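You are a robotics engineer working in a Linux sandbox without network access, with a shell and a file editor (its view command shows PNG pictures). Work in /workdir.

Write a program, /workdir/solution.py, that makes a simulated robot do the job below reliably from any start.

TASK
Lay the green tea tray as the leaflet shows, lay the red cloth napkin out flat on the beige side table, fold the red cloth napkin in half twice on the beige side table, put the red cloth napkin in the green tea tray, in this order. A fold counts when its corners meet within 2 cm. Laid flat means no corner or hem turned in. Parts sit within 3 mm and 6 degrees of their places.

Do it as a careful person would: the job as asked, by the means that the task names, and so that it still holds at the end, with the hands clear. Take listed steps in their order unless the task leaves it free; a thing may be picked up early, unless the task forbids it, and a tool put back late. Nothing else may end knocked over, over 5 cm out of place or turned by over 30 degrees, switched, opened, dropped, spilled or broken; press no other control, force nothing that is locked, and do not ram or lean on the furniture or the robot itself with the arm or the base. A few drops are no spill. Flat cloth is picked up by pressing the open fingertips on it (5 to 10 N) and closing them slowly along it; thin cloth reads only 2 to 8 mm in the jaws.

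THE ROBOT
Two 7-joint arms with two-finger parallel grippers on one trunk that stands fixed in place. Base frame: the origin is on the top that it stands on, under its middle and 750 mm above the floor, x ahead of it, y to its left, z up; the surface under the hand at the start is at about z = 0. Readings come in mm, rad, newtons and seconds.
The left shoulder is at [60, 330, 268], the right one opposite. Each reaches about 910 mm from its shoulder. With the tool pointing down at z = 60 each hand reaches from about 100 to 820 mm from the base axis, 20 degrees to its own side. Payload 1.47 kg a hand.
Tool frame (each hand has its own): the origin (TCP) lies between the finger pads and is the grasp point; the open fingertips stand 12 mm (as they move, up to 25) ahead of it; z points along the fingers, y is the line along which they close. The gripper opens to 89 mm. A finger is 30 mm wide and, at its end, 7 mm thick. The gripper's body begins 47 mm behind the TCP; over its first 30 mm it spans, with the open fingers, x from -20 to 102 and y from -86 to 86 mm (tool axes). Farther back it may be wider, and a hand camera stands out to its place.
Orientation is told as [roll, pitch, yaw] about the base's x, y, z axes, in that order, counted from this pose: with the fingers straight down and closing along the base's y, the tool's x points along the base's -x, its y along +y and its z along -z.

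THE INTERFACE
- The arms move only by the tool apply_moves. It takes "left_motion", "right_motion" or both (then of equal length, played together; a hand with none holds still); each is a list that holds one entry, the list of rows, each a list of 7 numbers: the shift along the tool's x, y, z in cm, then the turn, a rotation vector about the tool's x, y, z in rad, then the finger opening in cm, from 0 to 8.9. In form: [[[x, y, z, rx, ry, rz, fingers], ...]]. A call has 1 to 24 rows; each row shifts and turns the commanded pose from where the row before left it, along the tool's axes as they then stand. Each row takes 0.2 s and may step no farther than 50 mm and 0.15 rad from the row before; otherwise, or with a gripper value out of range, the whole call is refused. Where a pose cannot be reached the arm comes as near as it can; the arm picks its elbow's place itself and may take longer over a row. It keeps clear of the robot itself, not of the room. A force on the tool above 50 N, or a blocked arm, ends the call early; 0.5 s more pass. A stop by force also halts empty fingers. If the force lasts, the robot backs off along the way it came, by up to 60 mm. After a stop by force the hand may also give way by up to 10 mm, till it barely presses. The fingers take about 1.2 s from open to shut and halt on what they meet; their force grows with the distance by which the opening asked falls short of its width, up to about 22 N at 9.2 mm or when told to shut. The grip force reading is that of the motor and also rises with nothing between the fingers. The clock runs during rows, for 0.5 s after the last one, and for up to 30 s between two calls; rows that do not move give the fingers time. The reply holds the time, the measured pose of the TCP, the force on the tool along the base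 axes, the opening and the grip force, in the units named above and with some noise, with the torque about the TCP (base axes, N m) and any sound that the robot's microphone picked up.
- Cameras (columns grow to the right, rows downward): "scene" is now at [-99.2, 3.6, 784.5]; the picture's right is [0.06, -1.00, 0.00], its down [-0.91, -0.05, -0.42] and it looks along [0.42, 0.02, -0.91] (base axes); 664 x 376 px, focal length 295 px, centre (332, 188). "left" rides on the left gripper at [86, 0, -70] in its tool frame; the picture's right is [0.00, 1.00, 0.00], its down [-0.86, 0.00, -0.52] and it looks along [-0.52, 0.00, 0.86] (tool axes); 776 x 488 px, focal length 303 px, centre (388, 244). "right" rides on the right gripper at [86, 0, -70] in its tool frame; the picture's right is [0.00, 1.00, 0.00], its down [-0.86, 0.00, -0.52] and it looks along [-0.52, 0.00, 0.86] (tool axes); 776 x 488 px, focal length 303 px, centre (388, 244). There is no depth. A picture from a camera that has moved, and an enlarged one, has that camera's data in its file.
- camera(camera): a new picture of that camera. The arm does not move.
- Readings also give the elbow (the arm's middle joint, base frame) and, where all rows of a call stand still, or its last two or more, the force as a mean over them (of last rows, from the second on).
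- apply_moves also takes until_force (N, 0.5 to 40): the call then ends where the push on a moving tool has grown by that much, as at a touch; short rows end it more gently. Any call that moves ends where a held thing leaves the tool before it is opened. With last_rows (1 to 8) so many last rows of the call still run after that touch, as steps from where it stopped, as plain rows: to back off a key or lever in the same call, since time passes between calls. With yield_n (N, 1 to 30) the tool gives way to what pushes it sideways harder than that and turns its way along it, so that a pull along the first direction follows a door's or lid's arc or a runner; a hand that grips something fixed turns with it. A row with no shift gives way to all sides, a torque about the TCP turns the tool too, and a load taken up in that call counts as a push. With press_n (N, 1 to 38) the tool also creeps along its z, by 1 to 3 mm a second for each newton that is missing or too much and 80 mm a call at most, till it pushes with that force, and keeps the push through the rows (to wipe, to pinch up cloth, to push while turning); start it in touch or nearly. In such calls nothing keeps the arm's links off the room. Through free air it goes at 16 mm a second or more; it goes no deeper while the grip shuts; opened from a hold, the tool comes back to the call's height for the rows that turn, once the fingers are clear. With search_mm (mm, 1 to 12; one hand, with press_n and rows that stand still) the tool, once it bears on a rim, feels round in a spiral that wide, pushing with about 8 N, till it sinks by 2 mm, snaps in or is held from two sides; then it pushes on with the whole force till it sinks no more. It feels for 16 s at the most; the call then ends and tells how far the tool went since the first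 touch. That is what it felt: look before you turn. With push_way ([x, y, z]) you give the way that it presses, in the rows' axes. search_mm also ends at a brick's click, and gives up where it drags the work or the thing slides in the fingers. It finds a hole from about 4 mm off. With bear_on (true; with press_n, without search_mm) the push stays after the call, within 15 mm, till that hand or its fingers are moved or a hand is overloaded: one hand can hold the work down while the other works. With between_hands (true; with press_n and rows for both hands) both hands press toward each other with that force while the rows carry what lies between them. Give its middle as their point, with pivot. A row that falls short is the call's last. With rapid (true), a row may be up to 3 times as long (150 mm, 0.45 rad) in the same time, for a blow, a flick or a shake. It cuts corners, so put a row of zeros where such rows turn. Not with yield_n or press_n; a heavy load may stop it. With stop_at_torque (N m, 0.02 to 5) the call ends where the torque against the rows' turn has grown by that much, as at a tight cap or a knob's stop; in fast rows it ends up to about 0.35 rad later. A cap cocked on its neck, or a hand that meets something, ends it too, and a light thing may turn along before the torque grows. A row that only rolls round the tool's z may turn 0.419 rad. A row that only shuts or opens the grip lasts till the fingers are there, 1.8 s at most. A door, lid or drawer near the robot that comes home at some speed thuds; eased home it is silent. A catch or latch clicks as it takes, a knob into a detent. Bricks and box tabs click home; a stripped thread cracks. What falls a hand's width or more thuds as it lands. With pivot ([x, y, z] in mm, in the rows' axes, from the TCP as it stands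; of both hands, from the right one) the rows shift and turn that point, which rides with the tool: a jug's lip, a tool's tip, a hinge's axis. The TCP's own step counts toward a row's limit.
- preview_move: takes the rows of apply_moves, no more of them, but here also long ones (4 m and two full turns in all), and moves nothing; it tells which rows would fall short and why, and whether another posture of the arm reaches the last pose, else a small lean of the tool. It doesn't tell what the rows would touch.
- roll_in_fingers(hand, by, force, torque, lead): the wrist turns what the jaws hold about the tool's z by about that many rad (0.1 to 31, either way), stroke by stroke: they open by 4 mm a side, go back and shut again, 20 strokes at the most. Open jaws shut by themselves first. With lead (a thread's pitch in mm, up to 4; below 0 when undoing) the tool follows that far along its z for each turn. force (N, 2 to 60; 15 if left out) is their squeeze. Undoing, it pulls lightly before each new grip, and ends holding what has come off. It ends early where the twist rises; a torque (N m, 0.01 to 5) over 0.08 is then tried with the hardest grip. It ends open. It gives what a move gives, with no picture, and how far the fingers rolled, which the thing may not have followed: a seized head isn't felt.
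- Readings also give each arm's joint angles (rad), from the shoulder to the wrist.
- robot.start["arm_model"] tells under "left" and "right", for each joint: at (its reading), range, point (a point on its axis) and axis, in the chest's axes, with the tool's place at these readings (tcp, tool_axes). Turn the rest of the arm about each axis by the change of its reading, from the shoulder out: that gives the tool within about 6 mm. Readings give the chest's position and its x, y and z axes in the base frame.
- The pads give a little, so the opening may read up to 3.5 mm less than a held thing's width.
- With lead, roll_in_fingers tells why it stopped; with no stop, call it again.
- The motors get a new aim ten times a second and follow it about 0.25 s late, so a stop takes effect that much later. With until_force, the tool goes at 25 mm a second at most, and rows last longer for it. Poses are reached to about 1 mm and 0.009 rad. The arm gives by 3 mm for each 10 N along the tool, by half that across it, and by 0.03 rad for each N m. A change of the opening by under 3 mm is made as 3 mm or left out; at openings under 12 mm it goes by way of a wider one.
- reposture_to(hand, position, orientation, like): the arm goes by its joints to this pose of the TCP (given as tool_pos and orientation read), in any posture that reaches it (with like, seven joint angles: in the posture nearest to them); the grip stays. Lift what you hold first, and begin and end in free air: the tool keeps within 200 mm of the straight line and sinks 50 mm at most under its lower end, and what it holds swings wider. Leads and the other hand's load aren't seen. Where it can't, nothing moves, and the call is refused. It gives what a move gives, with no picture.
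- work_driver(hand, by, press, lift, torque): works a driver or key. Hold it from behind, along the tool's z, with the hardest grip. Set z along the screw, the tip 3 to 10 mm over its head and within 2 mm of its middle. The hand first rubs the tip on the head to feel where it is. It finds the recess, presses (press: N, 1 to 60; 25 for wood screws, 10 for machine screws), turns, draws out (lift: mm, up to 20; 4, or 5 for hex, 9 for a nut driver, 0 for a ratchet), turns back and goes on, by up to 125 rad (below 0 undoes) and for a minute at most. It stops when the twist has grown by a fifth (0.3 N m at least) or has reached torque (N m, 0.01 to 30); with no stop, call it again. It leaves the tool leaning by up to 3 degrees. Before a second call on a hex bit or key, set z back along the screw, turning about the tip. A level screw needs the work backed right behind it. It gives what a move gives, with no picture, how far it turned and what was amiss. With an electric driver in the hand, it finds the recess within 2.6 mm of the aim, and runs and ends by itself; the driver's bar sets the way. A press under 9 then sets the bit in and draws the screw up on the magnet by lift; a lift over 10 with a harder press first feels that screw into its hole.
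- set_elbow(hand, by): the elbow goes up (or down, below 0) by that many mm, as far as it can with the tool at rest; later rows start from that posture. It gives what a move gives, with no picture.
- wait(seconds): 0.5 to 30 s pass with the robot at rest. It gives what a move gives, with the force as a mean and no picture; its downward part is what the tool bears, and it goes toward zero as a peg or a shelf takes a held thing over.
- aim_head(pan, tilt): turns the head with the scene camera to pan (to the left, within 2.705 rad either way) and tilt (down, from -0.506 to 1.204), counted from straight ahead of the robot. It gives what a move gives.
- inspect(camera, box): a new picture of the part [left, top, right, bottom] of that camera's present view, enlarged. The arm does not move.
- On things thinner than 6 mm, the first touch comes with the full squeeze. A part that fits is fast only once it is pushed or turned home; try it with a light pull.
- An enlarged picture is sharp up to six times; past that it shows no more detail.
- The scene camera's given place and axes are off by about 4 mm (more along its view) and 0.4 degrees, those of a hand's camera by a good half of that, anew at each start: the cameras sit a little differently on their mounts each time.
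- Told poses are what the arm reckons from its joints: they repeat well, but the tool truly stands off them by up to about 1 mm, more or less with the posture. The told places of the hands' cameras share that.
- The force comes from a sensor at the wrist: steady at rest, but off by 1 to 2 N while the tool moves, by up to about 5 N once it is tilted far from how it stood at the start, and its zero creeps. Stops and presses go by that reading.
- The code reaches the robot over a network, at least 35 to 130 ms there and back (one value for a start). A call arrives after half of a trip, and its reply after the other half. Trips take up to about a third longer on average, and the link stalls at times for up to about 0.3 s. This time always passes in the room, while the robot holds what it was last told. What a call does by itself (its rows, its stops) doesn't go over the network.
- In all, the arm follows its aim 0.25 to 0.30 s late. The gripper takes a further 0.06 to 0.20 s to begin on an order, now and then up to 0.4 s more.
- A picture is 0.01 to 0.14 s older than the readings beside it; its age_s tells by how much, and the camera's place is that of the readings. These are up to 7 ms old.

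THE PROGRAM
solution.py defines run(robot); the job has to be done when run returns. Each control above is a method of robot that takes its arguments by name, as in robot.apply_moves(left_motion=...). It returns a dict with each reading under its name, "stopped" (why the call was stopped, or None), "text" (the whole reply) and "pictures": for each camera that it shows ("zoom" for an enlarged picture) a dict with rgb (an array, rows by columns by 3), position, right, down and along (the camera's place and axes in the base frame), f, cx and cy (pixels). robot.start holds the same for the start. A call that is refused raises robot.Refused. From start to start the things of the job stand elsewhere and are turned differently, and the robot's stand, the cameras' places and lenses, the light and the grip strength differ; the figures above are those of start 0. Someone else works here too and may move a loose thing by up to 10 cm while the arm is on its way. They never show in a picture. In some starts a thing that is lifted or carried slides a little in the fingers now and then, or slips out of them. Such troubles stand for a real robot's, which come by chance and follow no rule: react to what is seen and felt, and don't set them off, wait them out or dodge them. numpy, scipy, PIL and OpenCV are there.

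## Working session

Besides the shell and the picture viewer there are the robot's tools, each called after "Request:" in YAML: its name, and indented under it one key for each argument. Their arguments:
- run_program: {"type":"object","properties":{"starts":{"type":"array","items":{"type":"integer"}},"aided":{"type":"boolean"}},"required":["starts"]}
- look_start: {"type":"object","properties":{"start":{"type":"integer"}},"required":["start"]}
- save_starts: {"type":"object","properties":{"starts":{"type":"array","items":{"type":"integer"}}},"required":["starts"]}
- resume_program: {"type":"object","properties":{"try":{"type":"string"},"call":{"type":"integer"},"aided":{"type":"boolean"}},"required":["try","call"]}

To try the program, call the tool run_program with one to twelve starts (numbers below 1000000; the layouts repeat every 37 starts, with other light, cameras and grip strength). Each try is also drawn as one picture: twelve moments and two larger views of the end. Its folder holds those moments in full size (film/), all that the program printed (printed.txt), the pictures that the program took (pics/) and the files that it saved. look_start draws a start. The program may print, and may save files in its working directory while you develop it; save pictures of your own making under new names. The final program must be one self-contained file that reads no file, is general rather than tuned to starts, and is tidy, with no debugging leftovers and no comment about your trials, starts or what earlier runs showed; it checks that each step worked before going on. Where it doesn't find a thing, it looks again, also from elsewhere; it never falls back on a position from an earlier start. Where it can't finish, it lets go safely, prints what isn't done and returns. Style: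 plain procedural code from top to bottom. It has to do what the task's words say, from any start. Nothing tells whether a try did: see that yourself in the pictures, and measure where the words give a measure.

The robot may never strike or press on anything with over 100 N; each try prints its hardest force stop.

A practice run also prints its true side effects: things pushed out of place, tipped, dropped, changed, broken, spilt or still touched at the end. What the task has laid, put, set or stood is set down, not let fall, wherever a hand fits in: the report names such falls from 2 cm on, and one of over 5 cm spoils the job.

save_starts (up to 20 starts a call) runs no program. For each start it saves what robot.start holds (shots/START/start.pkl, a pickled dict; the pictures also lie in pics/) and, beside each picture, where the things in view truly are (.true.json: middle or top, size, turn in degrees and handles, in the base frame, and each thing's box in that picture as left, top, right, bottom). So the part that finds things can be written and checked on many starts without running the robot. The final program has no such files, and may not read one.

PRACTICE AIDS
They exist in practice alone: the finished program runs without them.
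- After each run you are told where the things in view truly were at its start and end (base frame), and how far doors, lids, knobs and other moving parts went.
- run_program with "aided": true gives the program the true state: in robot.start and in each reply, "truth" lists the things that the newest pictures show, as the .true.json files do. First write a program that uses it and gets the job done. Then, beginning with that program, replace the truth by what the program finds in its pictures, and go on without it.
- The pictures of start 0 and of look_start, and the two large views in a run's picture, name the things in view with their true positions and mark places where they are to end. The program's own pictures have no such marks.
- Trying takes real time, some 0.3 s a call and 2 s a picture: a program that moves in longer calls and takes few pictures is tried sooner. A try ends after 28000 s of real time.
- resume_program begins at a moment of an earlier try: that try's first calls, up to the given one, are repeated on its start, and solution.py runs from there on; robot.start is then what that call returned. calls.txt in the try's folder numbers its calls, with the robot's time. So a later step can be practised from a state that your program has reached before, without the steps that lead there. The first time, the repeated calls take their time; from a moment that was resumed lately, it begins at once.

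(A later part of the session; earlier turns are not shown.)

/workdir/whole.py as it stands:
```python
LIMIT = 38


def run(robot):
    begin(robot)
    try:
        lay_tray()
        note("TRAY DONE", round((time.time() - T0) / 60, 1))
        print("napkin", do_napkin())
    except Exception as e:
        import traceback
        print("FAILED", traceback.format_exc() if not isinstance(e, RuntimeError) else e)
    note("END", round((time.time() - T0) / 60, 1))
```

```bash
cd /workdir && ls && wc -l src/*.py lib.py whole.py && cat build.sh steps.sh
```

```text
__pycache__
build.sh
exp.py
exp_carry.py
exp_valley.py
kin.py
kin2.py
last.sh
leaf.py
lib.py
lib_old.py
mock.py
mont.py
own.py
pics
pk.py
runs
seq.py
sheet.py
shots
show.py
side.sh
solution.py
src
src_0810
src_0910
src_1000
src_1110
src_1320
src_1445
stack.py
start0
steps.sh
strip.sh
t1.py
t10.py
t11.py
t12.py
t13.py
t14.py
t15.py
t16.py
t17.py
t18.py
t19.py
t2.py
t20.py
t21.py
t22.py
t23.py
t24.py
t25.py
t26.py
t27.py
t28.py
t29.py
t3.py
t30.py
t31.py
t32.py
t33.py
t4.py
t5.py
t6.py
t7.py
t8.py
t9.py
tl.py
util.py
v
views.py
whole.py
  205 src/arm.py
  236 src/base.py
  494 src/cloth.py
   82 src/dev.py
  213 src/fold.py
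  120 src/napsee.py
  233 src/see.py
  331 src/tray.py
   40 lib.py
   13 whole.py
 1967 total
#!/bin/bash
cd /workdir; cat src/base.py src/see.py src/napsee.py src/arm.py src/tray.py src/cloth.py $(ls src/fold.py 2>/dev/null) src/dev.py lib.py ${1:-exp.py} > solution.py; python3 -m py_compile solution.py
#!/bin/bash
# steps.sh NNN : one line per start
for d in runs/$1_*; do echo -n "${d##*_start}: "; grep "TRAY DONE\|END\|SPREAD\|HANG\|FOLD\|CARRY\|GIVE\|== view\|STOP" $d/log.txt | awk '{ if ($2=="==") printf "(%s) ", $5; else {n=$2; if(n=="SPREAD_BY_HEM")n="HEM"; printf "%s:%s ", $1, n}}'; echo; done
```

```bash
cd /workdir && cat src/base.py src/see.py
```

```text
import itertools
import time

import cv2
import numpy as np
from scipy import ndimage
from scipy.optimize import least_squares
from scipy.spatial.transform import Rotation

HANDS = ("left", "right")
SHOULDER = {"left": np.array([60.0, 330.0]), "right": np.array([60.0, -330.0])}
DOWN = np.diag([-1.0, 1.0, -1.0])
OPEN = 89.0
PARTS = {
    "pot": {"rims": ((27.0, 48.0), (25.0, 48.0)), "height": 48.0, "width": 54.0, "tips": 20.0, "sink": 0.0, "seat": 0.0},
    "lid": {"rims": ((28.0, 9.0),), "height": 30.0, "width": 16.0, "tips": 16.0, "sink": 7.0, "on": "pot", "seat": 41.0},
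    "holder": {"rims": ((30.0, 15.0), (22.5, 15.0)), "height": 15.0, "width": 60.0, "tips": 8.5, "sink": 0.0, "seat": 0.0},
    "beaker": {"rims": ((27.8, 76.0), (25.5, 76.0)), "height": 76.0, "width": 55.0, "tips": 50.0, "sink": 11.0, "on": "holder", "seat": 5.0},
}
RING = ((36.55, 0.0), (34.25, 0.0))
RING_PITCH = 78.9
SPOKE = np.linspace(-6.0, 6.0, 97)
RING_AHEAD = 107.5
TRAY = (157.5, 125.0)
TRAY_FLOOR = 4.0
FOREARM = (78.0, 48.0)
SETTING = (("pot", 1), ("lid", 1), ("holder", 0), ("holder", 2), ("beaker", 0), ("beaker", 2))
HOVER = 140.0
REACH = 670.0
SIDE = 315.0
MARGIN = 47.0
CELL = 1.5
TIP = 24.0
PRESS = 7.0
# Ways of laying hanging cloth down: the distance before the end and the height of the fingertips.
HANG = ((470, 440), (430, 400), (130, 100), (35, 25), (0, 8))
SPREAD = ((370, 305), (355, 279), (290, 254), (190, 158), (60, 28), (0, 7))
BY_HEM = ((365, 298), (352, 274), (292, 249), (205, 153), (98, 38), (24, 26), (30, 8), (0, 8))
DIAGONAL = ((280, 245), (235, 205), (140, 110), (50, 26), (0, 7))
FOLD = ((250, 158), (235, 147), (150, 134), (95, 112), (45, 65), (15, 26), (0, 20))
# The way of the strip's end in the second fold: the distance from the fold, the height and the hand's tilt.
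ARC = ((110, 50, 0.7), (60, 95, 0.2), (0, 120, -0.3), (-60, 85, -0.55), (-108, 40, -0.6))
# The way into the tray: the distance past its middle and the height of the fingertips.
INTO_TRAY = ((-150, 42), (-90, 42), (37, 24), (72, 12))
now = {"wood": {}, "mount": {}, "parts": [], "laid": [], "cloth": []}


def rot(v):
    return Rotation.from_rotvec(v).as_matrix()


def rotvec(m):
    return Rotation.from_matrix(m).as_rotvec()


def wrap(a):
    return (a + np.pi) % (2 * np.pi) - np.pi


def unit(v):
    v = np.asarray(v, float)
    return v / (np.linalg.norm(v) + 1e-12)


def heading(a):
    return np.array([np.cos(a), np.sin(a)])


def at(xy, z):
    return np.array([xy[0], xy[1], z], float)


def pairs(items):
    return zip(items[:-1], items[1:])


def call(name, **args):
    reply = getattr(now["robot"], name)(**args)
    now["reply"] = {**now["reply"], **reply}
    return reply


def position(hand):
    return np.array(now["reply"][hand + "_tool_pos"], float)


def attitude(hand):
    return Rotation.from_euler("xyz", now["reply"][hand + "_orientation"]).as_matrix() @ DOWN


def width(hand):
    return now["reply"][hand + "_gripper_width"]


def force(hand):
    return np.array(now["reply"][hand + "_wrist_force"], float)


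def azimuth(hand, p):
    d = np.asarray(p)[..., :2] - SHOULDER[hand]
    return np.arctan2(d[..., 1], d[..., 0])


def tool(yaw, lean=(0.0, 0.0)):
    """Tool axes for a hand that points down, turned by yaw, then leant by a level rotation vector."""
    return rot([lean[0], lean[1], 0.0]) @ rot([0.0, 0.0, yaw]) @ DOWN


def lean_to(way, angle):
    """The lean that takes the wrist toward a direction."""
    return angle * heading(way + np.pi / 2)


def yaw_and_lean(hand):
    r = attitude(hand)
    axis = np.cross([0.0, 0.0, -1.0], r[:, 2])
    lean = unit(axis) * np.arccos(np.clip(-r[2, 2], -1, 1))
    level = rot(-lean) @ r
    return np.arctan2(-level[1, 0], -level[0, 0]), lean[:2]


def twist(hand, p, yaw):
    """How far the wrist is from its stop: both 0 and 2 pi are out of range."""
    return (azimuth(hand, p) - yaw) % (2 * np.pi)


def joints(hand):
    return np.array(now["reply"][hand + "_joint angles"], float)


def skeleton(hand, angles):
    """For given joint angles: a point on each joint's axis, the axes, and the tool's place and axes."""
    model = now["arm"][hand]
    turned, shift, points, axes = np.eye(3), np.zeros(3), [], []
    for point, axis, change in zip(model["point"], model["axis"], np.asarray(angles) - model["at"]):
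        points.append(turned @ point + shift)
        axes.append(turned @ axis)
        turn = rot(unit(axes[-1]) * change)
        turned, shift = turn @ turned, turn @ (shift - points[-1]) + points[-1]
    return np.array(points) + now["chest"], np.array(axes), turned @ model["tcp"] + shift + now["chest"], turned @ model["tool_axes"]


def plan(hand, stops):
    """Unwrapped states [x, y, z, yaw, lean x, lean y, opening], from the present one through the stops."""
    p = position(hand)
    yaw, lean = yaw_and_lean(hand)
    wrist = now["reply"][hand + "_joint angles"][6]
    w = np.pi + (wrist if hand == "right" else -wrist)
    yaw = azimuth(hand, p) - w + wrap(yaw - azimuth(hand, p) + w)
    states = [np.array([*p, yaw, *lean, now["grip"][hand]])]
    for stop in stops:
        s = states[-1].copy()
        s[:3] = stop.get("p", s[:3])
        if "yaw" in stop:
            s[3] = azimuth(hand, s) - twist(hand, s, stop["yaw"])
        s[3] += stop.get("turn", 0.0)
        s[4:6] = stop.get("lean", s[4:6])
        s[6] = stop.get("grip", s[6])
        states.append(s)
    return states


def rows_for(hand, states):
    rows = []
    for a, b in pairs(states):
        ra, rb = tool(a[3], a[4:6]), tool(b[3], b[4:6])
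        rows.append([*(ra.T @ (b[:3] - a[:3]) / 10), *rotvec(ra.T @ rb), b[6] / 10])
    return [[float(v) for v in row] for row in rows]


def move(paths, step=45.0, **options):
    """Move one hand or both through lists of stops (dicts of p, yaw, lean, grip, step, rows)."""
    plans = {h: plan(h, stops) for h, stops in paths.items()}
    tracks = {h: [plans[h][0]] for h in plans}
    for k in range(max(len(s) for s in paths.values())):
        count = 1
        for h, stops in paths.items():
            if k < len(stops):
                d = plans[h][k + 1] - plans[h][k]
                turn = np.hypot(d[3], np.linalg.norm(d[4:6]))
                count = max(count, np.linalg.norm(d[:3]) / stops[k].get("step", step), turn / 0.14, stops[k].get("rows", 1))
        count = int(np.ceil(count - 1e-6))
        for h in plans:
            a, b = plans[h][min(k, len(paths[h]))], plans[h][min(k + 1, len(paths[h]))]
            tracks[h] += [a + (b - a) * (i + 1) / count for i in range(count)]
    rows = {h: rows_for(h, tracks[h]) for h in plans}
    total = len(next(iter(rows.values())))
    for i in range(0, total, 24):
        reply = call("apply_moves", **{h + "_motion": [rows[h][i:i + 24]] for h in rows}, **options)
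        for h in rows:
            now["grip"][h] = float(tracks[h][min(i + 24, total)][6])
        if reply["stopped"]:
            break
    return reply


def go(hand, step=45.0, options=None, **stop):
    return move({hand: [stop]}, step, **(options or {}))


def picture(camera):
    return as_mounted(camera, call("camera", camera=camera)["pictures"][camera])


def as_mounted(camera, pic):
    return remounted({**pic, "camera": camera}, now["mount"].get(camera, np.zeros(6)))


def project(pic, points):
    d = np.asarray(points, float) - pic["position"]
    depth = np.maximum(d @ pic["along"], 1e-3)
    return np.stack([pic["cx"] + pic["f"] * (d @ pic["right"]) / depth, pic["cy"] + pic["f"] * (d @ pic["down"]) / depth], -1)


def rays(pic, pixels):
    pixels = np.asarray(pixels, float)
    u, v = (pixels[..., :1] - pic["cx"]) / pic["f"], (pixels[..., 1:] - pic["cy"]) / pic["f"]
    return u * pic["right"] + v * pic["down"] + pic["along"]


def on_plane(pic, pixels, z=0.0):
    d = rays(pic, pixels)
    return pic["position"] + d * ((z - pic["position"][2]) / d[..., 2:])


def zoom(camera, pic, points, margin=8):
    uv = project(pic, points)
    h, w = pic["rgb"].shape[:2]
    lo, hi = np.maximum(uv.min(0) - margin, 0), np.minimum(uv.max(0) + margin, [w, h])
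    return as_mounted(camera, call("inspect", camera=camera, box=[int(v) for v in (*lo, *hi)])["pictures"]["zoom"])


def begin(robot):
    now.update(robot=robot, reply=robot.start, arm=robot.start["arm_model"], chest=np.array(robot.start["chest position"], float))
    now["grip"] = {h: OPEN if width(h) > 85 else (0.0 if robot.start[h + "_grip_force"] > 5 else width(h)) for h in HANDS}


# ---------------------------------------------------------------- pictures

def tones(pic):
    """Brightness, redness and yellowness as logarithms, so that shade changes only the first."""
    if "tones" not in pic:
        r, g, b = np.moveaxis(np.log(cv2.GaussianBlur(pic["rgb"].astype(np.float32), (0, 0), 0.7) + 6.0), -1, 0)
        pic["tones"] = np.dstack([(r + g + b) / 3, r - g, g - b])
    return pic["tones"]


def sample(pic, points, image=None):
    """The picture's values at points in space, and whether each of them is in view."""
    image = tones(pic) if image is None else image
    uv = project(pic, points).astype(np.float32) - 0.5
    seen = (uv[..., 0] > 0) & (uv[..., 1] > 0) & (uv[..., 0] < image.shape[1] - 1) & (uv[..., 1] < image.shape[0] - 1)
    flat = uv if uv.ndim == 3 else uv.reshape(1, -1, 2)
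    values = cv2.remap(image, flat[..., 0], flat[..., 1], cv2.INTER_LINEAR, borderMode=cv2.BORDER_REPLICATE)
    return values.reshape(uv.shape[:-1] + image.shape[2:]), seen


def mesh(lo, hi, cell, z):
    x, y = np.meshgrid(np.arange(lo[0], hi[0], cell), np.arange(lo[1], hi[1], cell), indexing="ij")
    return np.dstack([x, y, np.full_like(x, z)])


def hoops(centre, radii, count=48, axes=np.eye(3)):
    """Points on circles round a centre, as an array of radii by angles by 3."""
    a = np.arange(count) * 2 * np.pi / count
    out = np.outer(np.cos(a), axes[:, 0]) + np.outer(np.sin(a), axes[:, 1])
    return np.asarray(centre, float) + np.asarray(radii, float)[:, None, None] * out


def roundness(pic, grid, cell, radius):
    """For each cell of a level grid, how well the picture's edges form a circle round it."""
    values, seen = sample(pic, grid)
    values = cv2.GaussianBlur(values * np.float32([1, 2.5, 1.5]), (0, 0), 0.7)
    slope = (cv2.Sobel(values, -1, 0, 1) + 1j * cv2.Sobel(values, -1, 1, 0)) / (8 * cell)
    field = (slope ** 2).sum(-1) / ((abs(slope) ** 2).sum(-1) + 0.02 ** 2) * seen
    n = int(radius / cell) + 3
    offset = (np.arange(-n, n + 1)[:, None] + 1j * np.arange(-n, n + 1)) * cell
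    weight = np.exp(-0.5 * ((abs(offset) - radius) / cell) ** 2)
    kernel = weight / weight.sum() * np.exp(2j * np.angle(offset))
    return sum(cv2.filter2D(part(field).astype(np.float32), -1, part(kernel), borderType=cv2.BORDER_CONSTANT) for part in (np.real, np.imag))


def peaks(score, floor, reach):
    top = (score == ndimage.maximum_filter(score, reach)) & (score > floor)
    return sorted(map(tuple, np.argwhere(top)), key=lambda i: -score[i])


def wood_tone(pic):
    """Redness and yellowness of the table in this camera; all other colours are judged against it."""
    values, seen = sample(pic, mesh((100, -250), (650, 480), 8.0, 0.0))
    known = now["wood"].get(pic["camera"])
    centre, spread = (np.array([0.08, 0.28]), np.array([0.17, 0.18])) if known is None else (known, np.array([0.05, 0.07]))
    for _ in range(4):
        near = seen & (abs(values[..., 1:] - centre) < spread).all(-1) & (values[..., 0] > 4.2) & (values[..., 0] < 5.45)
        if near.sum() < 400:
            break
        centre, spread = np.median(values[near][:, 1:], 0), np.array([0.06, 0.08])
        now["wood"][pic["camera"]] = centre
    return centre


def tints(pic):
    """Brightness, and redness and yellowness beyond those of the table."""
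    if "tints" not in pic:
        pic["tints"] = (tones(pic) - [0.0, *wood_tone(pic)]).astype(np.float32)
    return pic["tints"]


def rim_profiles(pic, centre, axes, rims):
    """Along short spokes across a thing's rims: the points, and how clear an edge lies at each (0 to 1)."""
    if "soft" not in pic:
        pic["soft"] = cv2.GaussianBlur(pic["rgb"].astype(np.float32), (0, 0), 0.7)
    points = np.hstack([hoops(centre + axes[:, 2] * height, radius + SPOKE, 72, axes) for radius, height in rims])
    values, seen = sample(pic, points, pic["soft"])
    slope = ndimage.gaussian_filter1d(np.linalg.norm(np.gradient(values, SPOKE, axis=0), axis=-1), 1.5, axis=0)
    crest = (slope == ndimage.maximum_filter1d(slope, 7, axis=0)) & seen.all(0)
    crest[[0, -1]] = False
    return points, crest * slope ** 2 / (slope ** 2 + 10.0 ** 2 + 0.1 * slope.max(0) ** 2)


def rim_edges(pic, centre, axes, rims, window):
    """Pixels of the edges close to a thing's rims, each with its rim's radius and height."""
    points, clear = rim_profiles(pic, centre, axes, rims)
    merit = clear * np.exp(-0.5 * (SPOKE / window) ** 2)[:, None]
    best, spoke = merit.argmax(0), np.arange(merit.shape[1])
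    return np.hstack([project(pic, points[best, spoke]), np.repeat(rims, 72, axis=0)])[merit[best, spoke] > 0.1]


def rim_misfit(pic, edges, centre, axes):
    d = rays(pic, edges[:, :2]) @ axes
    origin = (pic["position"] - centre) @ axes
    hit = origin[:2] + d[:, :2] * ((edges[:, 3] - origin[2]) / d[:, 2])[:, None]
    return np.linalg.norm(hit, axis=1) - edges[:, 2]


def fit_rims(pic, rims, centre, axes=np.eye(3)):
    """The foot of a round thing that is within 4 mm of centre, and the share of its rims that was seen."""
    _, clear = rim_profiles(pic, centre, axes, rims)
    clear = ndimage.gaussian_filter1d(clear, 3.0, axis=0)
    shifts = mesh((-4, -4), (4.1, 4.1), 0.25, 0.0).reshape(-1, 3)
    along = shifts @ np.tile(hoops(np.zeros(3), [1.0], 72)[0], (len(rims), 1)).T
    index = np.rint(np.interp(along, SPOKE, np.arange(len(SPOKE)))).astype(int)
    centre = centre + axes @ shifts[clear[index, np.arange(clear.shape[1])].sum(1).argmax()]
    edges = rim_edges(pic, centre, axes, rims, 0.6)
    if len(edges) < 15:
        return centre, 0.0
    fit = least_squares(lambda q: rim_misfit(pic, edges, centre + axes[:, :2] @ q, axes), np.zeros(2), loss="cauchy", f_scale=0.3)
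    return centre + axes[:, :2] @ fit.x, (abs(fit.fun) < 0.45).sum() / clear.shape[1]


def looks_like(pic, kind, foot):
    """Whether the colours on a round shape are those of this kind of part."""
    top = foot + [0, 0, PARTS[kind]["rims"][0][1]]
    (_, red, yellow), (_, rim_red, rim_yellow) = (np.median(sample(pic, hoops(top, radii), tints(pic))[0].reshape(-1, 3), 0) for radii in ([5, 9, 13], [25, 26]))
    if kind == "holder":
        return 0.11 < red < 0.35 and -0.03 < yellow < 0.3 and 0.1 < rim_red < 0.3
    if kind == "lid":
        return yellow > 0.38 and red < 0.3
    if kind == "pot":
        wall_yellow = np.percentile(sample(pic, hoops(top, [23]), tints(pic))[0][..., 2], 75)
        return red < 0.0 and yellow < 0.0 and (rim_yellow > 0.03 or wall_yellow > 0.25)
    return red < -0.02 and yellow < -0.04 and -0.22 < rim_red < -0.02 and rim_yellow < -0.05


def find_parts(pic, kinds, lo, hi, z=0.0):
    """The upright parts whose feet are at height z within an area, best first."""
    found = []
    for kind in kinds:
        rims = PARTS[kind]["rims"]
        grid = mesh(np.asarray(lo) - 36, np.asarray(hi) + 36, 1.5, z + rims[0][1])
        score = np.mean([roundness(pic, grid, 1.5, r) for r, _ in rims], 0)
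        found += [(score[c], kind, grid[c]) for c in peaks(score, 0.5, 21)[:12] if looks_like(pic, kind, at(grid[c], z))]
    parts, sights = [], []
    for score, kind, top in sorted(found, key=lambda f: -f[0]):
        if all(np.linalg.norm(on_plane(pic, pixel, top[2]) - top) > 25 for pixel in sights):
            sights.append(project(pic, top))
            parts.append({"kind": kind, "foot": fit_rims(pic, PARTS[kind]["rims"], at(top, z))[0], "score": score})
    return parts


def find_near(pic, kind, foot, span):
    """The foot of an upright part that is known to stand within a span of a point, or None."""
    rims = PARTS[kind]["rims"]
    grid = mesh(foot[:2] - span - 36, foot[:2] + span + 36, 1.5, foot[2] + rims[0][1])
    score = np.mean([roundness(pic, grid, 1.5, r) for r, _ in rims], 0)
    best = peaks(score * (np.linalg.norm(grid[..., :2] - foot[:2], axis=-1) < span), 0.6, 21)
    return fit_rims(pic, rims, at(grid[best[0]], foot[2]))[0] if best else None


def disc(radius):
    n = int(radius)
    return (np.hypot(*np.mgrid[-n:n + 1, -n:n + 1]) <= radius + 0.3).astype(np.uint8)


def blobs(mask):
    """The connected patches of a mask, largest first."""
    labels, count = ndimage.label(mask)
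    sizes = np.bincount(labels.ravel(), minlength=count + 1)[1:]
    return [labels == i + 1 for i in np.argsort(-sizes)[:6]]


def is_wood(values):
    return (abs(values[..., 1]) < 0.06) & (values[..., 2] > -0.085) & (values[..., 2] < 0.2)


def table_and_tray(pic):
    """From a wide view: the table's least and greatest x and y, and about where the tray is (None if unseen)."""
    grid = mesh((-200, -900), (1000, 950), 5.0, 0.0)
    values, seen = sample(pic, grid, tints(pic))
    red, yellow = values[..., 1], values[..., 2]
    top = blobs(cv2.morphologyEx((seen & is_wood(values)).astype(np.uint8), cv2.MORPH_OPEN, disc(3)))
    if not top:
        return None, None
    lo, hi = np.percentile(grid[top[0]][:, :2], [0.2, 99.8], axis=0)
    green = seen & (red < -0.2) & (yellow > -0.55) & (yellow < 0.0) & (grid[..., 0] < hi[0] - 40) & (grid[..., 1] < hi[1] - 40)
    trays = [b for b in blobs(cv2.morphologyEx(green.astype(np.uint8), cv2.MORPH_OPEN, disc(10))) if 800 < b.sum() < 5000]
    return (lo, hi), (np.percentile(grid[trays[0]][:, :2], [1, 99], axis=0).mean(0) if trays else None)


def leaflet_corner(pic):
    """The left end of the foot of the leaflet, which stands behind the tray."""
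    far, left = now["table"][1]
    grid = mesh((far - 165, left - 830), (far - 135, left - 560), 5.0, 15.0)
    covered = ~is_wood(sample(pic, grid, tints(pic))[0])
    return np.array([far - 165, max(grid[0, covered.mean(0) > 0.5, 1], default=left - 630) + 10])


def ring_feet(row):
    """The three rings' middles, right to left, for a row given as x, y and the way that the tray's far end points."""
    return [at(row[:2] + k * RING_PITCH * heading(row[2] + np.pi / 2), TRAY_FLOOR) for k in (-1, 0, 1)]


def find_rings(pic, near):
    """The row of three gold rings within 250 mm of a point, or None."""
    grid = mesh(near - 250, near + 250, 1.5, TRAY_FLOOR)
    score = roundness(pic, grid, 1.5, 35.6)
    spots = [fit_rims(pic, RING, grid[c])[0][:2] for c in peaks(score, 0.42, 21)[:10]]
    for middle in spots:
        for left in spots:
            if abs(np.linalg.norm(left - middle) - RING_PITCH) < 6 and left[1] > middle[1]:
                if any(np.linalg.norm(2 * middle - left - right) < 8 for right in spots):
                    return np.array([*middle, np.arctan2(*(left - middle)[::-1]) - np.pi / 2])
    return None


def remounted(pic, mount):
    """The picture with its camera shifted and turned, in its own axes, by a small correction."""
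    axes = np.column_stack([pic["right"], pic["down"], pic["along"]])
    right, down, along = (axes @ rot(mount[3:])).T
    return {**pic, "position": pic["position"] + axes @ mount[:3], "right": right, "down": down, "along": along}


def calibrate(views, rows):
    """The camera's correction and the row of rings that make several views of the rings agree, and the misfit."""
    def misfit(q, edges):
        feet = ring_feet(q[6:])
        errors = [rim_misfit(remounted(pic, q[:6]), e, feet[k], np.eye(3)) for pic, k, e in edges]
        return np.concatenate(errors + [q[:6] / [5, 5, 5, 0.008, 0.008, 0.008]])

    q = np.r_[np.zeros(6), np.mean(rows, 0)]
    for _ in range(3):
        edges = []
        for pic, row in zip(views, rows):
            seen = remounted(pic, q[:6])
            edges += [(pic, k, rim_edges(seen, fit_rims(seen, RING, foot)[0], np.eye(3), RING, 0.6)) for k, foot in enumerate(ring_feet(row))]
        q = least_squares(misfit, q, args=(edges,), loss="soft_l1", f_scale=0.3, x_scale=[1, 1, 1, 0.005, 0.005, 0.005, 1, 1, 0.01]).x
        rows = [q[6:]] * len(views)
    return q[:6], q[6:], np.median(abs(misfit(q, edges)))
```

```bash
cd /workdir && cat src/napsee.py src/arm.py
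```

```text
# ---------------------------------------------------------------- seeing the napkin

def cloth_layers(pic, grid):
    """Redness, yellowness and sight of each cell of a level grid; what the dark fingers cover counts as unseen."""
    values, seen = sample(pic, grid, tints(pic))
    fingers = (values[..., 0] < 4.0) & (values[..., 1] < 0.3) & (values[..., 1] > -0.2)
    fingers = cv2.morphologyEx(fingers.astype(np.uint8), cv2.MORPH_OPEN, disc(4))
    return values[..., 1], values[..., 2], seen & ~cv2.dilate(fingers, disc(4)).astype(bool)


def shape_of(grid, red, yellow, seen):
    """The napkin on a grid: its patch, stripes, outline, middle and share of its full area. None if it is not there."""
    strong = seen & (red > 0.5)
    if strong.sum() * CELL ** 2 < 1500:
        return None
    patch = cv2.morphologyEx((seen & (red > 0.48 * np.percentile(red[strong], 70))).astype(np.uint8), cv2.MORPH_CLOSE, disc(4))
    patch = ndimage.binary_fill_holes(blobs(cv2.morphologyEx(patch, cv2.MORPH_OPEN, disc(1)))[0])
    plain, bright = np.percentile(yellow[patch], [40, 96])
    border = max(cv2.findContours(patch.astype(np.uint8), cv2.RETR_EXTERNAL, cv2.CHAIN_APPROX_NONE)[0], key=len)[:, 0, ::-1]
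    hidden = ~ndimage.binary_erosion(seen, disc(3))[tuple(border.T)]
    return {"origin": grid[0, 0, :2], "patch": patch.astype(np.float32), "stripes": np.clip((yellow - plain) / (bright - plain), 0, 1) * patch,
            "outline": grid[tuple(border.T)][:, :2], "hidden": hidden, "middle": grid[patch][:, :2].mean(0), "share": patch.sum() * (CELL / SIDE) ** 2}


def read(shape, layer, points):
    """A layer of a shape at points of the table."""
    cells = (np.asarray(points) - shape["origin"]) / CELL
    return ndimage.map_coordinates(shape[layer], np.moveaxis(cells, -1, 0), order=1)


def in_frame(origin, way, along, across):
    """Points given along a direction and to the left of it."""
    return origin + np.asarray(along, float)[..., None] * heading(way) + np.asarray(across, float)[..., None] * heading(way + np.pi / 2)


def squareness(shape, tip, way):
    """How much a tip looks like a corner that lies flat: a right angle with its two stripes at their distance (0 to 1)."""
    best, run, shifts = 0.0, np.arange(10.0, 62.0, 4.0), np.arange(-4.0, 4.1, 2.0)[:, None]
    for turn in (-0.12, -0.06, 0.0, 0.06, 0.12):
        edge = way + turn - np.pi / 4
        stripes = min(read(shape, "stripes", in_frame(tip, edge, *uv)).mean(-1).max() for uv in ((MARGIN + shifts, run), (run, MARGIN + shifts)))
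        inside, outside = (read(shape, "patch", [in_frame(tip, edge, run, d), in_frame(tip, edge, d, run)]).mean() for d in (5.0, -6.0))
        best = max(best, min(stripes / 0.6, 1.0) * inside * (1 - outside))
    return best


def tips_of(shape):
    """The outline's tips, each with its place, the way into the cloth, its angle and how much it is a flat corner."""
    outline, angles = shape["outline"], np.arange(72) * np.pi / 36
    spokes = heading(angles).T
    cover = np.mean([read(shape, "patch", outline[:, None] + r * spokes) for r in (14.0, 24.0, 34.0)], 0)
    opening = cover.mean(1) * 2 * np.pi
    tips = []
    for i in np.argsort(opening):
        if opening[i] < 2.35 and not shape["hidden"][i] and all(np.linalg.norm(outline[i] - t["p"]) > 40 for t in tips):
            way = np.arctan2(*(cover[i] @ spokes)[::-1])
            near = outline[np.linalg.norm(outline - outline[i], axis=1) < 6]
            p = near[np.argsort(near @ heading(way))[:3]].mean(0) - 2 * heading(way)
            tips.append({"p": p, "way": way, "angle": opening[i], "square": squareness(shape, p, way)})
    return tips


def find_stripe(shape, start, way, span=22.0, swing=0.3):
    """The stripe that runs into the cloth near a point of its rim: where it meets the rim, and its direction. Or None."""
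    shifts, run = np.arange(-span, span + 0.1, 0.5), np.arange(8.0, 80.0, 2.0)
    turns = np.arange(-swing, swing + 0.01, 0.02)
    score = np.array([read(shape, "stripes", in_frame(start, way + t, run, shifts[:, None])).mean(1) for t in turns])
    t, s = np.unravel_index(ndimage.gaussian_filter(score, (1, 2)).argmax(), score.shape)
    way, steps = way + turns[t], np.arange(-30.0, 30.0, 0.5)
    start = in_frame(start, way, 0.0, shifts[s])
    covered = read(shape, "patch", in_frame(start, way, steps[:, None], [-12, -8, 8, 12])).mean(1)
    if score[t, s] < 0.5 or covered[0] > 0.3 or covered[-1] < 0.7:
        return None
    return in_frame(start, way, 30.0 - 0.5 * covered.sum(), 0.0), way


def box_of(shape):
    """The rectangle that fits the outline: its middle, the direction of its long side, its sides and how full it is."""
    centre, sides, angle = cv2.minAreaRect(shape["outline"].astype(np.float32))
    way = np.radians(angle) + (np.pi / 2 if sides[1] > sides[0] else 0.0)
    return np.array(centre), way, np.array(sorted(sides)[::-1]), shape["share"] * SIDE ** 2 / np.prod(sides)


def weave_at(shape, p):
    """The direction of the stripes round a point, up to quarter turns."""
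    slopes = np.gradient(ndimage.gaussian_filter(read(shape, "stripes", mesh(p - 39, p + 39, CELL, 0.0)[..., :2]), 1.0))
    slope = slopes[0] + 1j * slopes[1]
    return np.angle(np.sum(slope ** 4 / (abs(slope) ** 2 + 1e-9))) / 4


def rim_of(shape):
    """The outline in steps of 3 mm: points, the ways into the cloth, and how far it strays from a straight line there."""
    closed = ndimage.gaussian_filter1d(shape["outline"], 2.0, axis=0, mode="wrap")
    run = np.r_[0, np.cumsum(np.linalg.norm(np.diff(closed, axis=0), axis=1))]
    points = np.column_stack([np.interp(np.arange(0, run[-1], 3.0), run, c) for c in closed.T])
    near = np.stack([np.roll(points, -k, 0) for k in range(-7, 8)], 1)
    ways = np.arctan2(*(near[:, -3:].mean(1) - near[:, :3].mean(1)).T[::-1]) + np.pi / 2
    if read(shape, "patch", points + 6 * heading(ways).T).mean() < 0.5:
        points, near, ways = points[::-1], near[::-1], ways[::-1] + np.pi
    return points, ways, np.ptp((near * heading(ways).T[:, None]).sum(-1), axis=1)


def hems_of(shape):
    """The stretches of the outline that are hems, known by the stripe that runs beside them; each as points and ways in."""
    points, ways, stray = rim_of(shape)
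    depths, along = np.arange(6.0, 62.0, 1.5), np.arange(-22.0, 23.0, 4.0)
    found = np.zeros(len(points), bool)
    for i in np.flatnonzero(stray < 5.0):
        lines = np.max([read(shape, "stripes", in_frame(points[i], ways[i], depths[:, None] + t * along, along)).mean(1) for t in (-0.08, 0, 0.08)], 0)
        found[i] = lines.max() > 0.5 and abs(depths[lines.argmax()] - MARGIN) < 7.5 and lines[depths < 33].max() < 0.45
    first = np.argmax(stray)
    points, ways, found = (np.roll(v, -first, 0) for v in (points, ways, found))
    hems = []
    for i in np.flatnonzero(found):
        if hems and i - hems[-1][-1] < 22 and abs(wrap(ways[i] - ways[hems[-1][-1]])) < 0.5:
            hems[-1].append(i)
        else:
            hems.append([i])
    return [{"points": points[h], "ways": ways[h]} for h in hems if len(h) > 4 and len(h) > 0.5 * (h[-1] - h[0])]

# ---------------------------------------------------------------- the arms in the room

def tips_ahead(gap):
    """How far the fingertips stand ahead of the TCP at an opening."""
    return 25.7 - 55.0 * (1 - np.sqrt(1 - ((gap / 2 - 8) / 55.0) ** 2))


def reach(hand, p):
    return np.linalg.norm(np.asarray(p)[..., :2] - SHOULDER[hand], axis=-1)


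def reach_at(z):
    """How far from its shoulder a hand that points down reaches at a height."""
    return 76.0 + np.sqrt(649.0 ** 2 - (z - 21.0) ** 2)


def turnable(hand, p, yaw, margin=0.3):
    return margin < twist(hand, p, yaw) < 2 * np.pi - margin


def wrist_travel(hand, p, yaw):
    return abs(twist(hand, p, yaw) - twist(hand, position(hand), yaw_and_lean(hand)[0]))


def easy_yaw(hand, p, wish=None):
    """A yaw at p that the wrist can take: near a wish if there is one, and with little turning."""
    yaws = [y for y in np.arange(-np.pi, np.pi, 0.05) if turnable(hand, p, y, 0.5)]
    return min(yaws, key=lambda y: (0 if wish is None else abs(wrap(y - wish))) + 0.1 * wrist_travel(hand, p, y))


def follow(hand, angles, p, axes, swing=0.0):
    """The least change of the joints toward a nearby pose, with a swing of the elbow that leaves the tool alone."""
    points, pivots, tcp, tool_axes = skeleton(hand, angles)
    jacobian = np.vstack([np.cross(pivots, tcp - points).T / 300, pivots.T])
    idle = np.linalg.svd(jacobian)[2][-1]
    sideways = np.cross(pivots[:3], points[3] - points[:3]).T @ idle[:3] @ np.cross([0, 0, 1], tcp - points[0])
    error = np.r_[(p - tcp) / 300, rotvec(axes @ tool_axes.T)]
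    return angles + np.linalg.pinv(jacobian, 0.02) @ error + swing * np.sign(sideways) * idle


def ease(hand, angles):
    """How well an arm stands: its forearm off the side wall, its elbow upright and its joints off their stops."""
    points, pivots, tcp, _ = skeleton(hand, angles)
    wall = now["table"][1][1] - (points[3][1] + FOREARM[0] * pivots[3][1] + FOREARM[1])
    aside = (points[3] - points[0])[:2] @ heading(azimuth(hand, tcp) + np.pi / 2)
    return min(wall, 25.0) - 0.05 * abs(aside) - 4 * abs(angles[2]) - 100 * max(abs(angles[6]) - 2.95, 0)


def mind_elbow(hand, stops, enough=20.0, sway=None):
    """Before a move: swing the elbow to where the whole way through the stops is easiest. Returns how easy it then is."""
    track = []
    for a, b in pairs(plan(hand, stops)):
        track += list(np.linspace(a, b, int(max(np.linalg.norm(b[:3] - a[:3]) / 50, abs(b[3] - a[3]) / 0.3)) + 2)[1:])

    def merit(angles):
        values = []
        for s in track:
            angles = follow(hand, angles, s[:3], tool(s[3], s[4:6]))
            values.append(ease(hand, angles))
        return min(values)

    start = joints(hand)
    _, _, p, axes = skeleton(hand, start)
    sway = sway or 4 + 0.15 * max(p[2] - 80, 0)
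    choices = [(merit(start) + 4, None)]
    for swing in (-0.2, 0.2) if choices[0][0] < enough + 4 else ():
        angles = start
        for k in range(1, 9):
            angles = follow(hand, follow(hand, angles, p, axes, swing), p, axes)
            if np.linalg.norm(skeleton(hand, (start + angles) / 2)[2] - p) > sway or ease(hand, angles) < min(ease(hand, start), 5):
                break
            choices.append((merit(angles) - 0.2 * k, angles))
    angles = max(choices, key=lambda c: c[0])[1]
    if angles is not None:
        call("reposture_to", hand=hand, position=position(hand).tolist(), orientation=now["reply"][hand + "_orientation"], like=angles.tolist())
    return merit(joints(hand))


def glide(paths, step=35.0):
    """Move one hand or both stop by stop, setting an elbow anew where the next stretches ask for it."""
    ahead = {h: stops + [{"p": at(stops[-1]["p"], max(stops[-1]["p"][2], 120.0))}] for h, stops in paths.items()}
    for k in range(len(next(iter(paths.values())))):
        for _ in range(4):
            if min([mind_elbow(h, ahead[h][k:k + 3], enough=10.0, sway=5.0) for h in paths]) > 2:
                break
            if move({h: [{"p": 0.75 * position(h) + 0.25 * paths[h][k]["p"]}] for h in paths}, step)["stopped"]:
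                return False
        if move({h: stops[k:k + 1] for h, stops in paths.items()}, step)["stopped"]:
            return False
    return True


def straighten(hand):
    """Bring an elbow that leans far to one side back over the arm."""
    angles = joints(hand)
    if abs(angles[2]) > 1.3 and abs(angles[1]) > 0.5:
        side = 1 if hand == "right" else -1
        spot = np.array([460.0, -260.0 * side, 440.0])
        wrist = 2.3 * np.sign(angles[6])
        yaw = wrap(azimuth(hand, spot) - np.pi - side * wrist)
        go(hand, p=at(position(hand), spot[2]))
        like = [side * azimuth(hand, spot), -0.2, 0.0, 1.7, 0.0, 1.6, wrist]
        call("reposture_to", hand=hand, position=spot.tolist(), orientation=[0.0, 0.0, float(yaw)], like=[float(v) for v in like])


def obstacles(but=None):
    """Everything that a hand might meet, as rows of x, y, radius and height."""
    lo, hi = now["table"]
    rows = [(*p["foot"][:2], 31.0, p["foot"][2] + PARTS[p["kind"]]["height"]) for p in now["parts"] + now["laid"] if p is not but]
    rows += [(*xy, 8.0, 60.0) for xy in now["cloth"]]
    rows += [(hi[0] + 15, y, 15.0, 2000.0) for y in np.arange(lo[1], hi[1], 15)]
    rows += [(x, hi[1] + 15, 15.0, 2000.0) for x in np.arange(-100, hi[0], 15)]
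    rows += [(*SHOULDER[h], 70.0, 330.0) for h in HANDS]
    if "row" in now:
        x, y = now["row"][:2]
        rows += [(x + 70 + 0.36 * z, y + d, 5.0, z + 25) for z in range(0, 260, 25) for d in range(-280, 290, 15)]
        rows += [(x - RING_AHEAD + a * TRAY[0], y + b * TRAY[1], 6.0, 20.0) for t in np.linspace(-1, 1, 25) for a, b in ((t, 1), (t, -1), (1, t), (-1, t))]
    return np.array(rows)


def room(p, yaw, gap, things, tilt=0.0):
    """The least level distance between a hand, upright or tilted toward its camera, and the things that reach up to it."""
    local = (things[:, :2] - p[:2]) @ tool(yaw)[:2, :2]
    boxes = ((-15, 15, gap / 2 + 9, -25), (-15, 15, gap / 2 + 22, 10), (-14, 14, 89, 35), (-40, 40, 54, 45), (0, 106, 48, 52), (-60, 0, 30, 76))
    least = 100.0
    for back, front, half, above in boxes:
        tall = things[:, 3] > p[2] + above - tilt * front
        dx = np.maximum(back + tilt * above - local[tall, 0], local[tall, 0] - front - tilt * (above + 30))
        dy = abs(local[tall, 1]) - half
        distance = np.hypot(np.maximum(dx, 0), np.maximum(dy, 0)) + np.minimum(np.maximum(dx, dy), 0)
        least = np.min(distance - things[tall, 2], initial=least)
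    return least


def roomy_yaw(hand, p, gap, things, tilt=0.0):
    yaws = [y for y in np.arange(-np.pi, np.pi, 0.1) if turnable(hand, p, y, 0.4)]
    return max(yaws, key=lambda y: min(room(p, y, gap, things, tilt), 25.0) - 1.5 * wrist_travel(hand, p, y))


def route(hand, p, yaw, **stop):
    """Stops on the way to a pose; near the walls and the leaflet the hand draws back and does its turning in the open."""
    here, things = position(hand), obstacles()
    things = things[things[:, 3] > min(here[2], p[2]) + 42]
    direct = [dict(stop, p=p, yaw=yaw)]
    a, b = plan(hand, direct)
    rooms = [room(s[:3], s[3], OPEN, things) for s in np.linspace(a, b, 16)]
    if min(rooms) > min(rooms[0] - 3, rooms[-1] - 3, 20):
        return direct
    hi = now["table"][1]
    x_most = min(hi[0] - 190, now["row"][0] - 80 if "row" in now else hi[0])
    opens = [np.clip(q, [290, -2000, 0], [x_most if q[1] < hi[1] - 480 else hi[0] - 190, hi[1] - 160, 2000]) for q in (here, p)]
    opens[0][0] = opens[1][0] = min(opens[0][0], opens[1][0])
    other, side = (position("right"), 1) if hand == "left" else (position("left"), -1)
    for q in opens:
        if np.linalg.norm((q - other)[:2]) < 240:
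            q[1] = min(other[1] + side * np.sqrt(240 ** 2 - (q[0] - other[0]) ** 2), hi[1] - 130)
    return [{"p": opens[0]}, dict(stop, p=opens[1], turn=b[3] - a[3]), {"p": p}]


def travel(hand, p, yaw, then=(), **stop):
    """Go through free air to a pose, with the elbow set for the way there and for the stops that are to follow."""
    stop.setdefault("lean", (0.0, 0.0))
    for _ in range(3):
        before = width(hand)
        for _ in range(3):
            if mind_elbow(hand, route(hand, p, yaw, **stop) + list(then)) > 0:
                break
            a, b = plan(hand, route(hand, p, yaw, **stop))[:2]
            go(hand, p=0.7 * a[:3] + 0.3 * b[:3], turn=0.3 * (b[3] - a[3]))
        move({hand: route(hand, p, yaw, **stop)})
        if np.linalg.norm(position(hand) - p) < 6 or ("grip" not in stop and width(hand) < before - 3):
            return
        go(hand, p=position(hand) + at(60 * unit(SHOULDER[hand] + [300, 0] - position(hand)[:2]), 30), step=20)
    raise RuntimeError(f"the {hand} arm is held up on its way")


def rise(hand, z):
    if position(hand)[2] < z - 3:
        if position(hand)[2] > 80:
            mind_elbow(hand, [{"p": at(position(hand), z)}], enough=10.0)
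        go(hand, p=at(position(hand), z))


def park(hand):
    """Take a hand out of the other's way and out of the head camera's sight of the table's middle."""
    spot = np.array([450.0, min(now["table"][1][1] - 190, 520.0), 320.0]) if hand == "left" else np.array([330.0, -470.0, 320.0])
    if np.linalg.norm(position(hand) - spot) > 10:
        rise(hand, HOVER)
        travel(hand, spot, easy_yaw(hand, spot))


def take_turn(hand):
    """Park the other hand, so that this one has the table to itself."""
    park("left" if hand == "right" else "right")


def let_everything_go():
    """Lower what a hand holds until it rests, open the fingers and lift both hands."""
    for hand in HANDS:
        if now["reply"][hand + "_grip_force"] > 8 and width(hand) > 1.2:
            go(hand, p=at(position(hand), 32.0), step=10, options={"until_force": 4.0})
        go(hand, grip=min(max(width(hand) + 12.0, 30.0), OPEN))
    for hand in HANDS:
        go(hand, p=at(position(hand), max(position(hand)[2], HOVER + 40)), lean=(0.0, 0.0), step=25)
```

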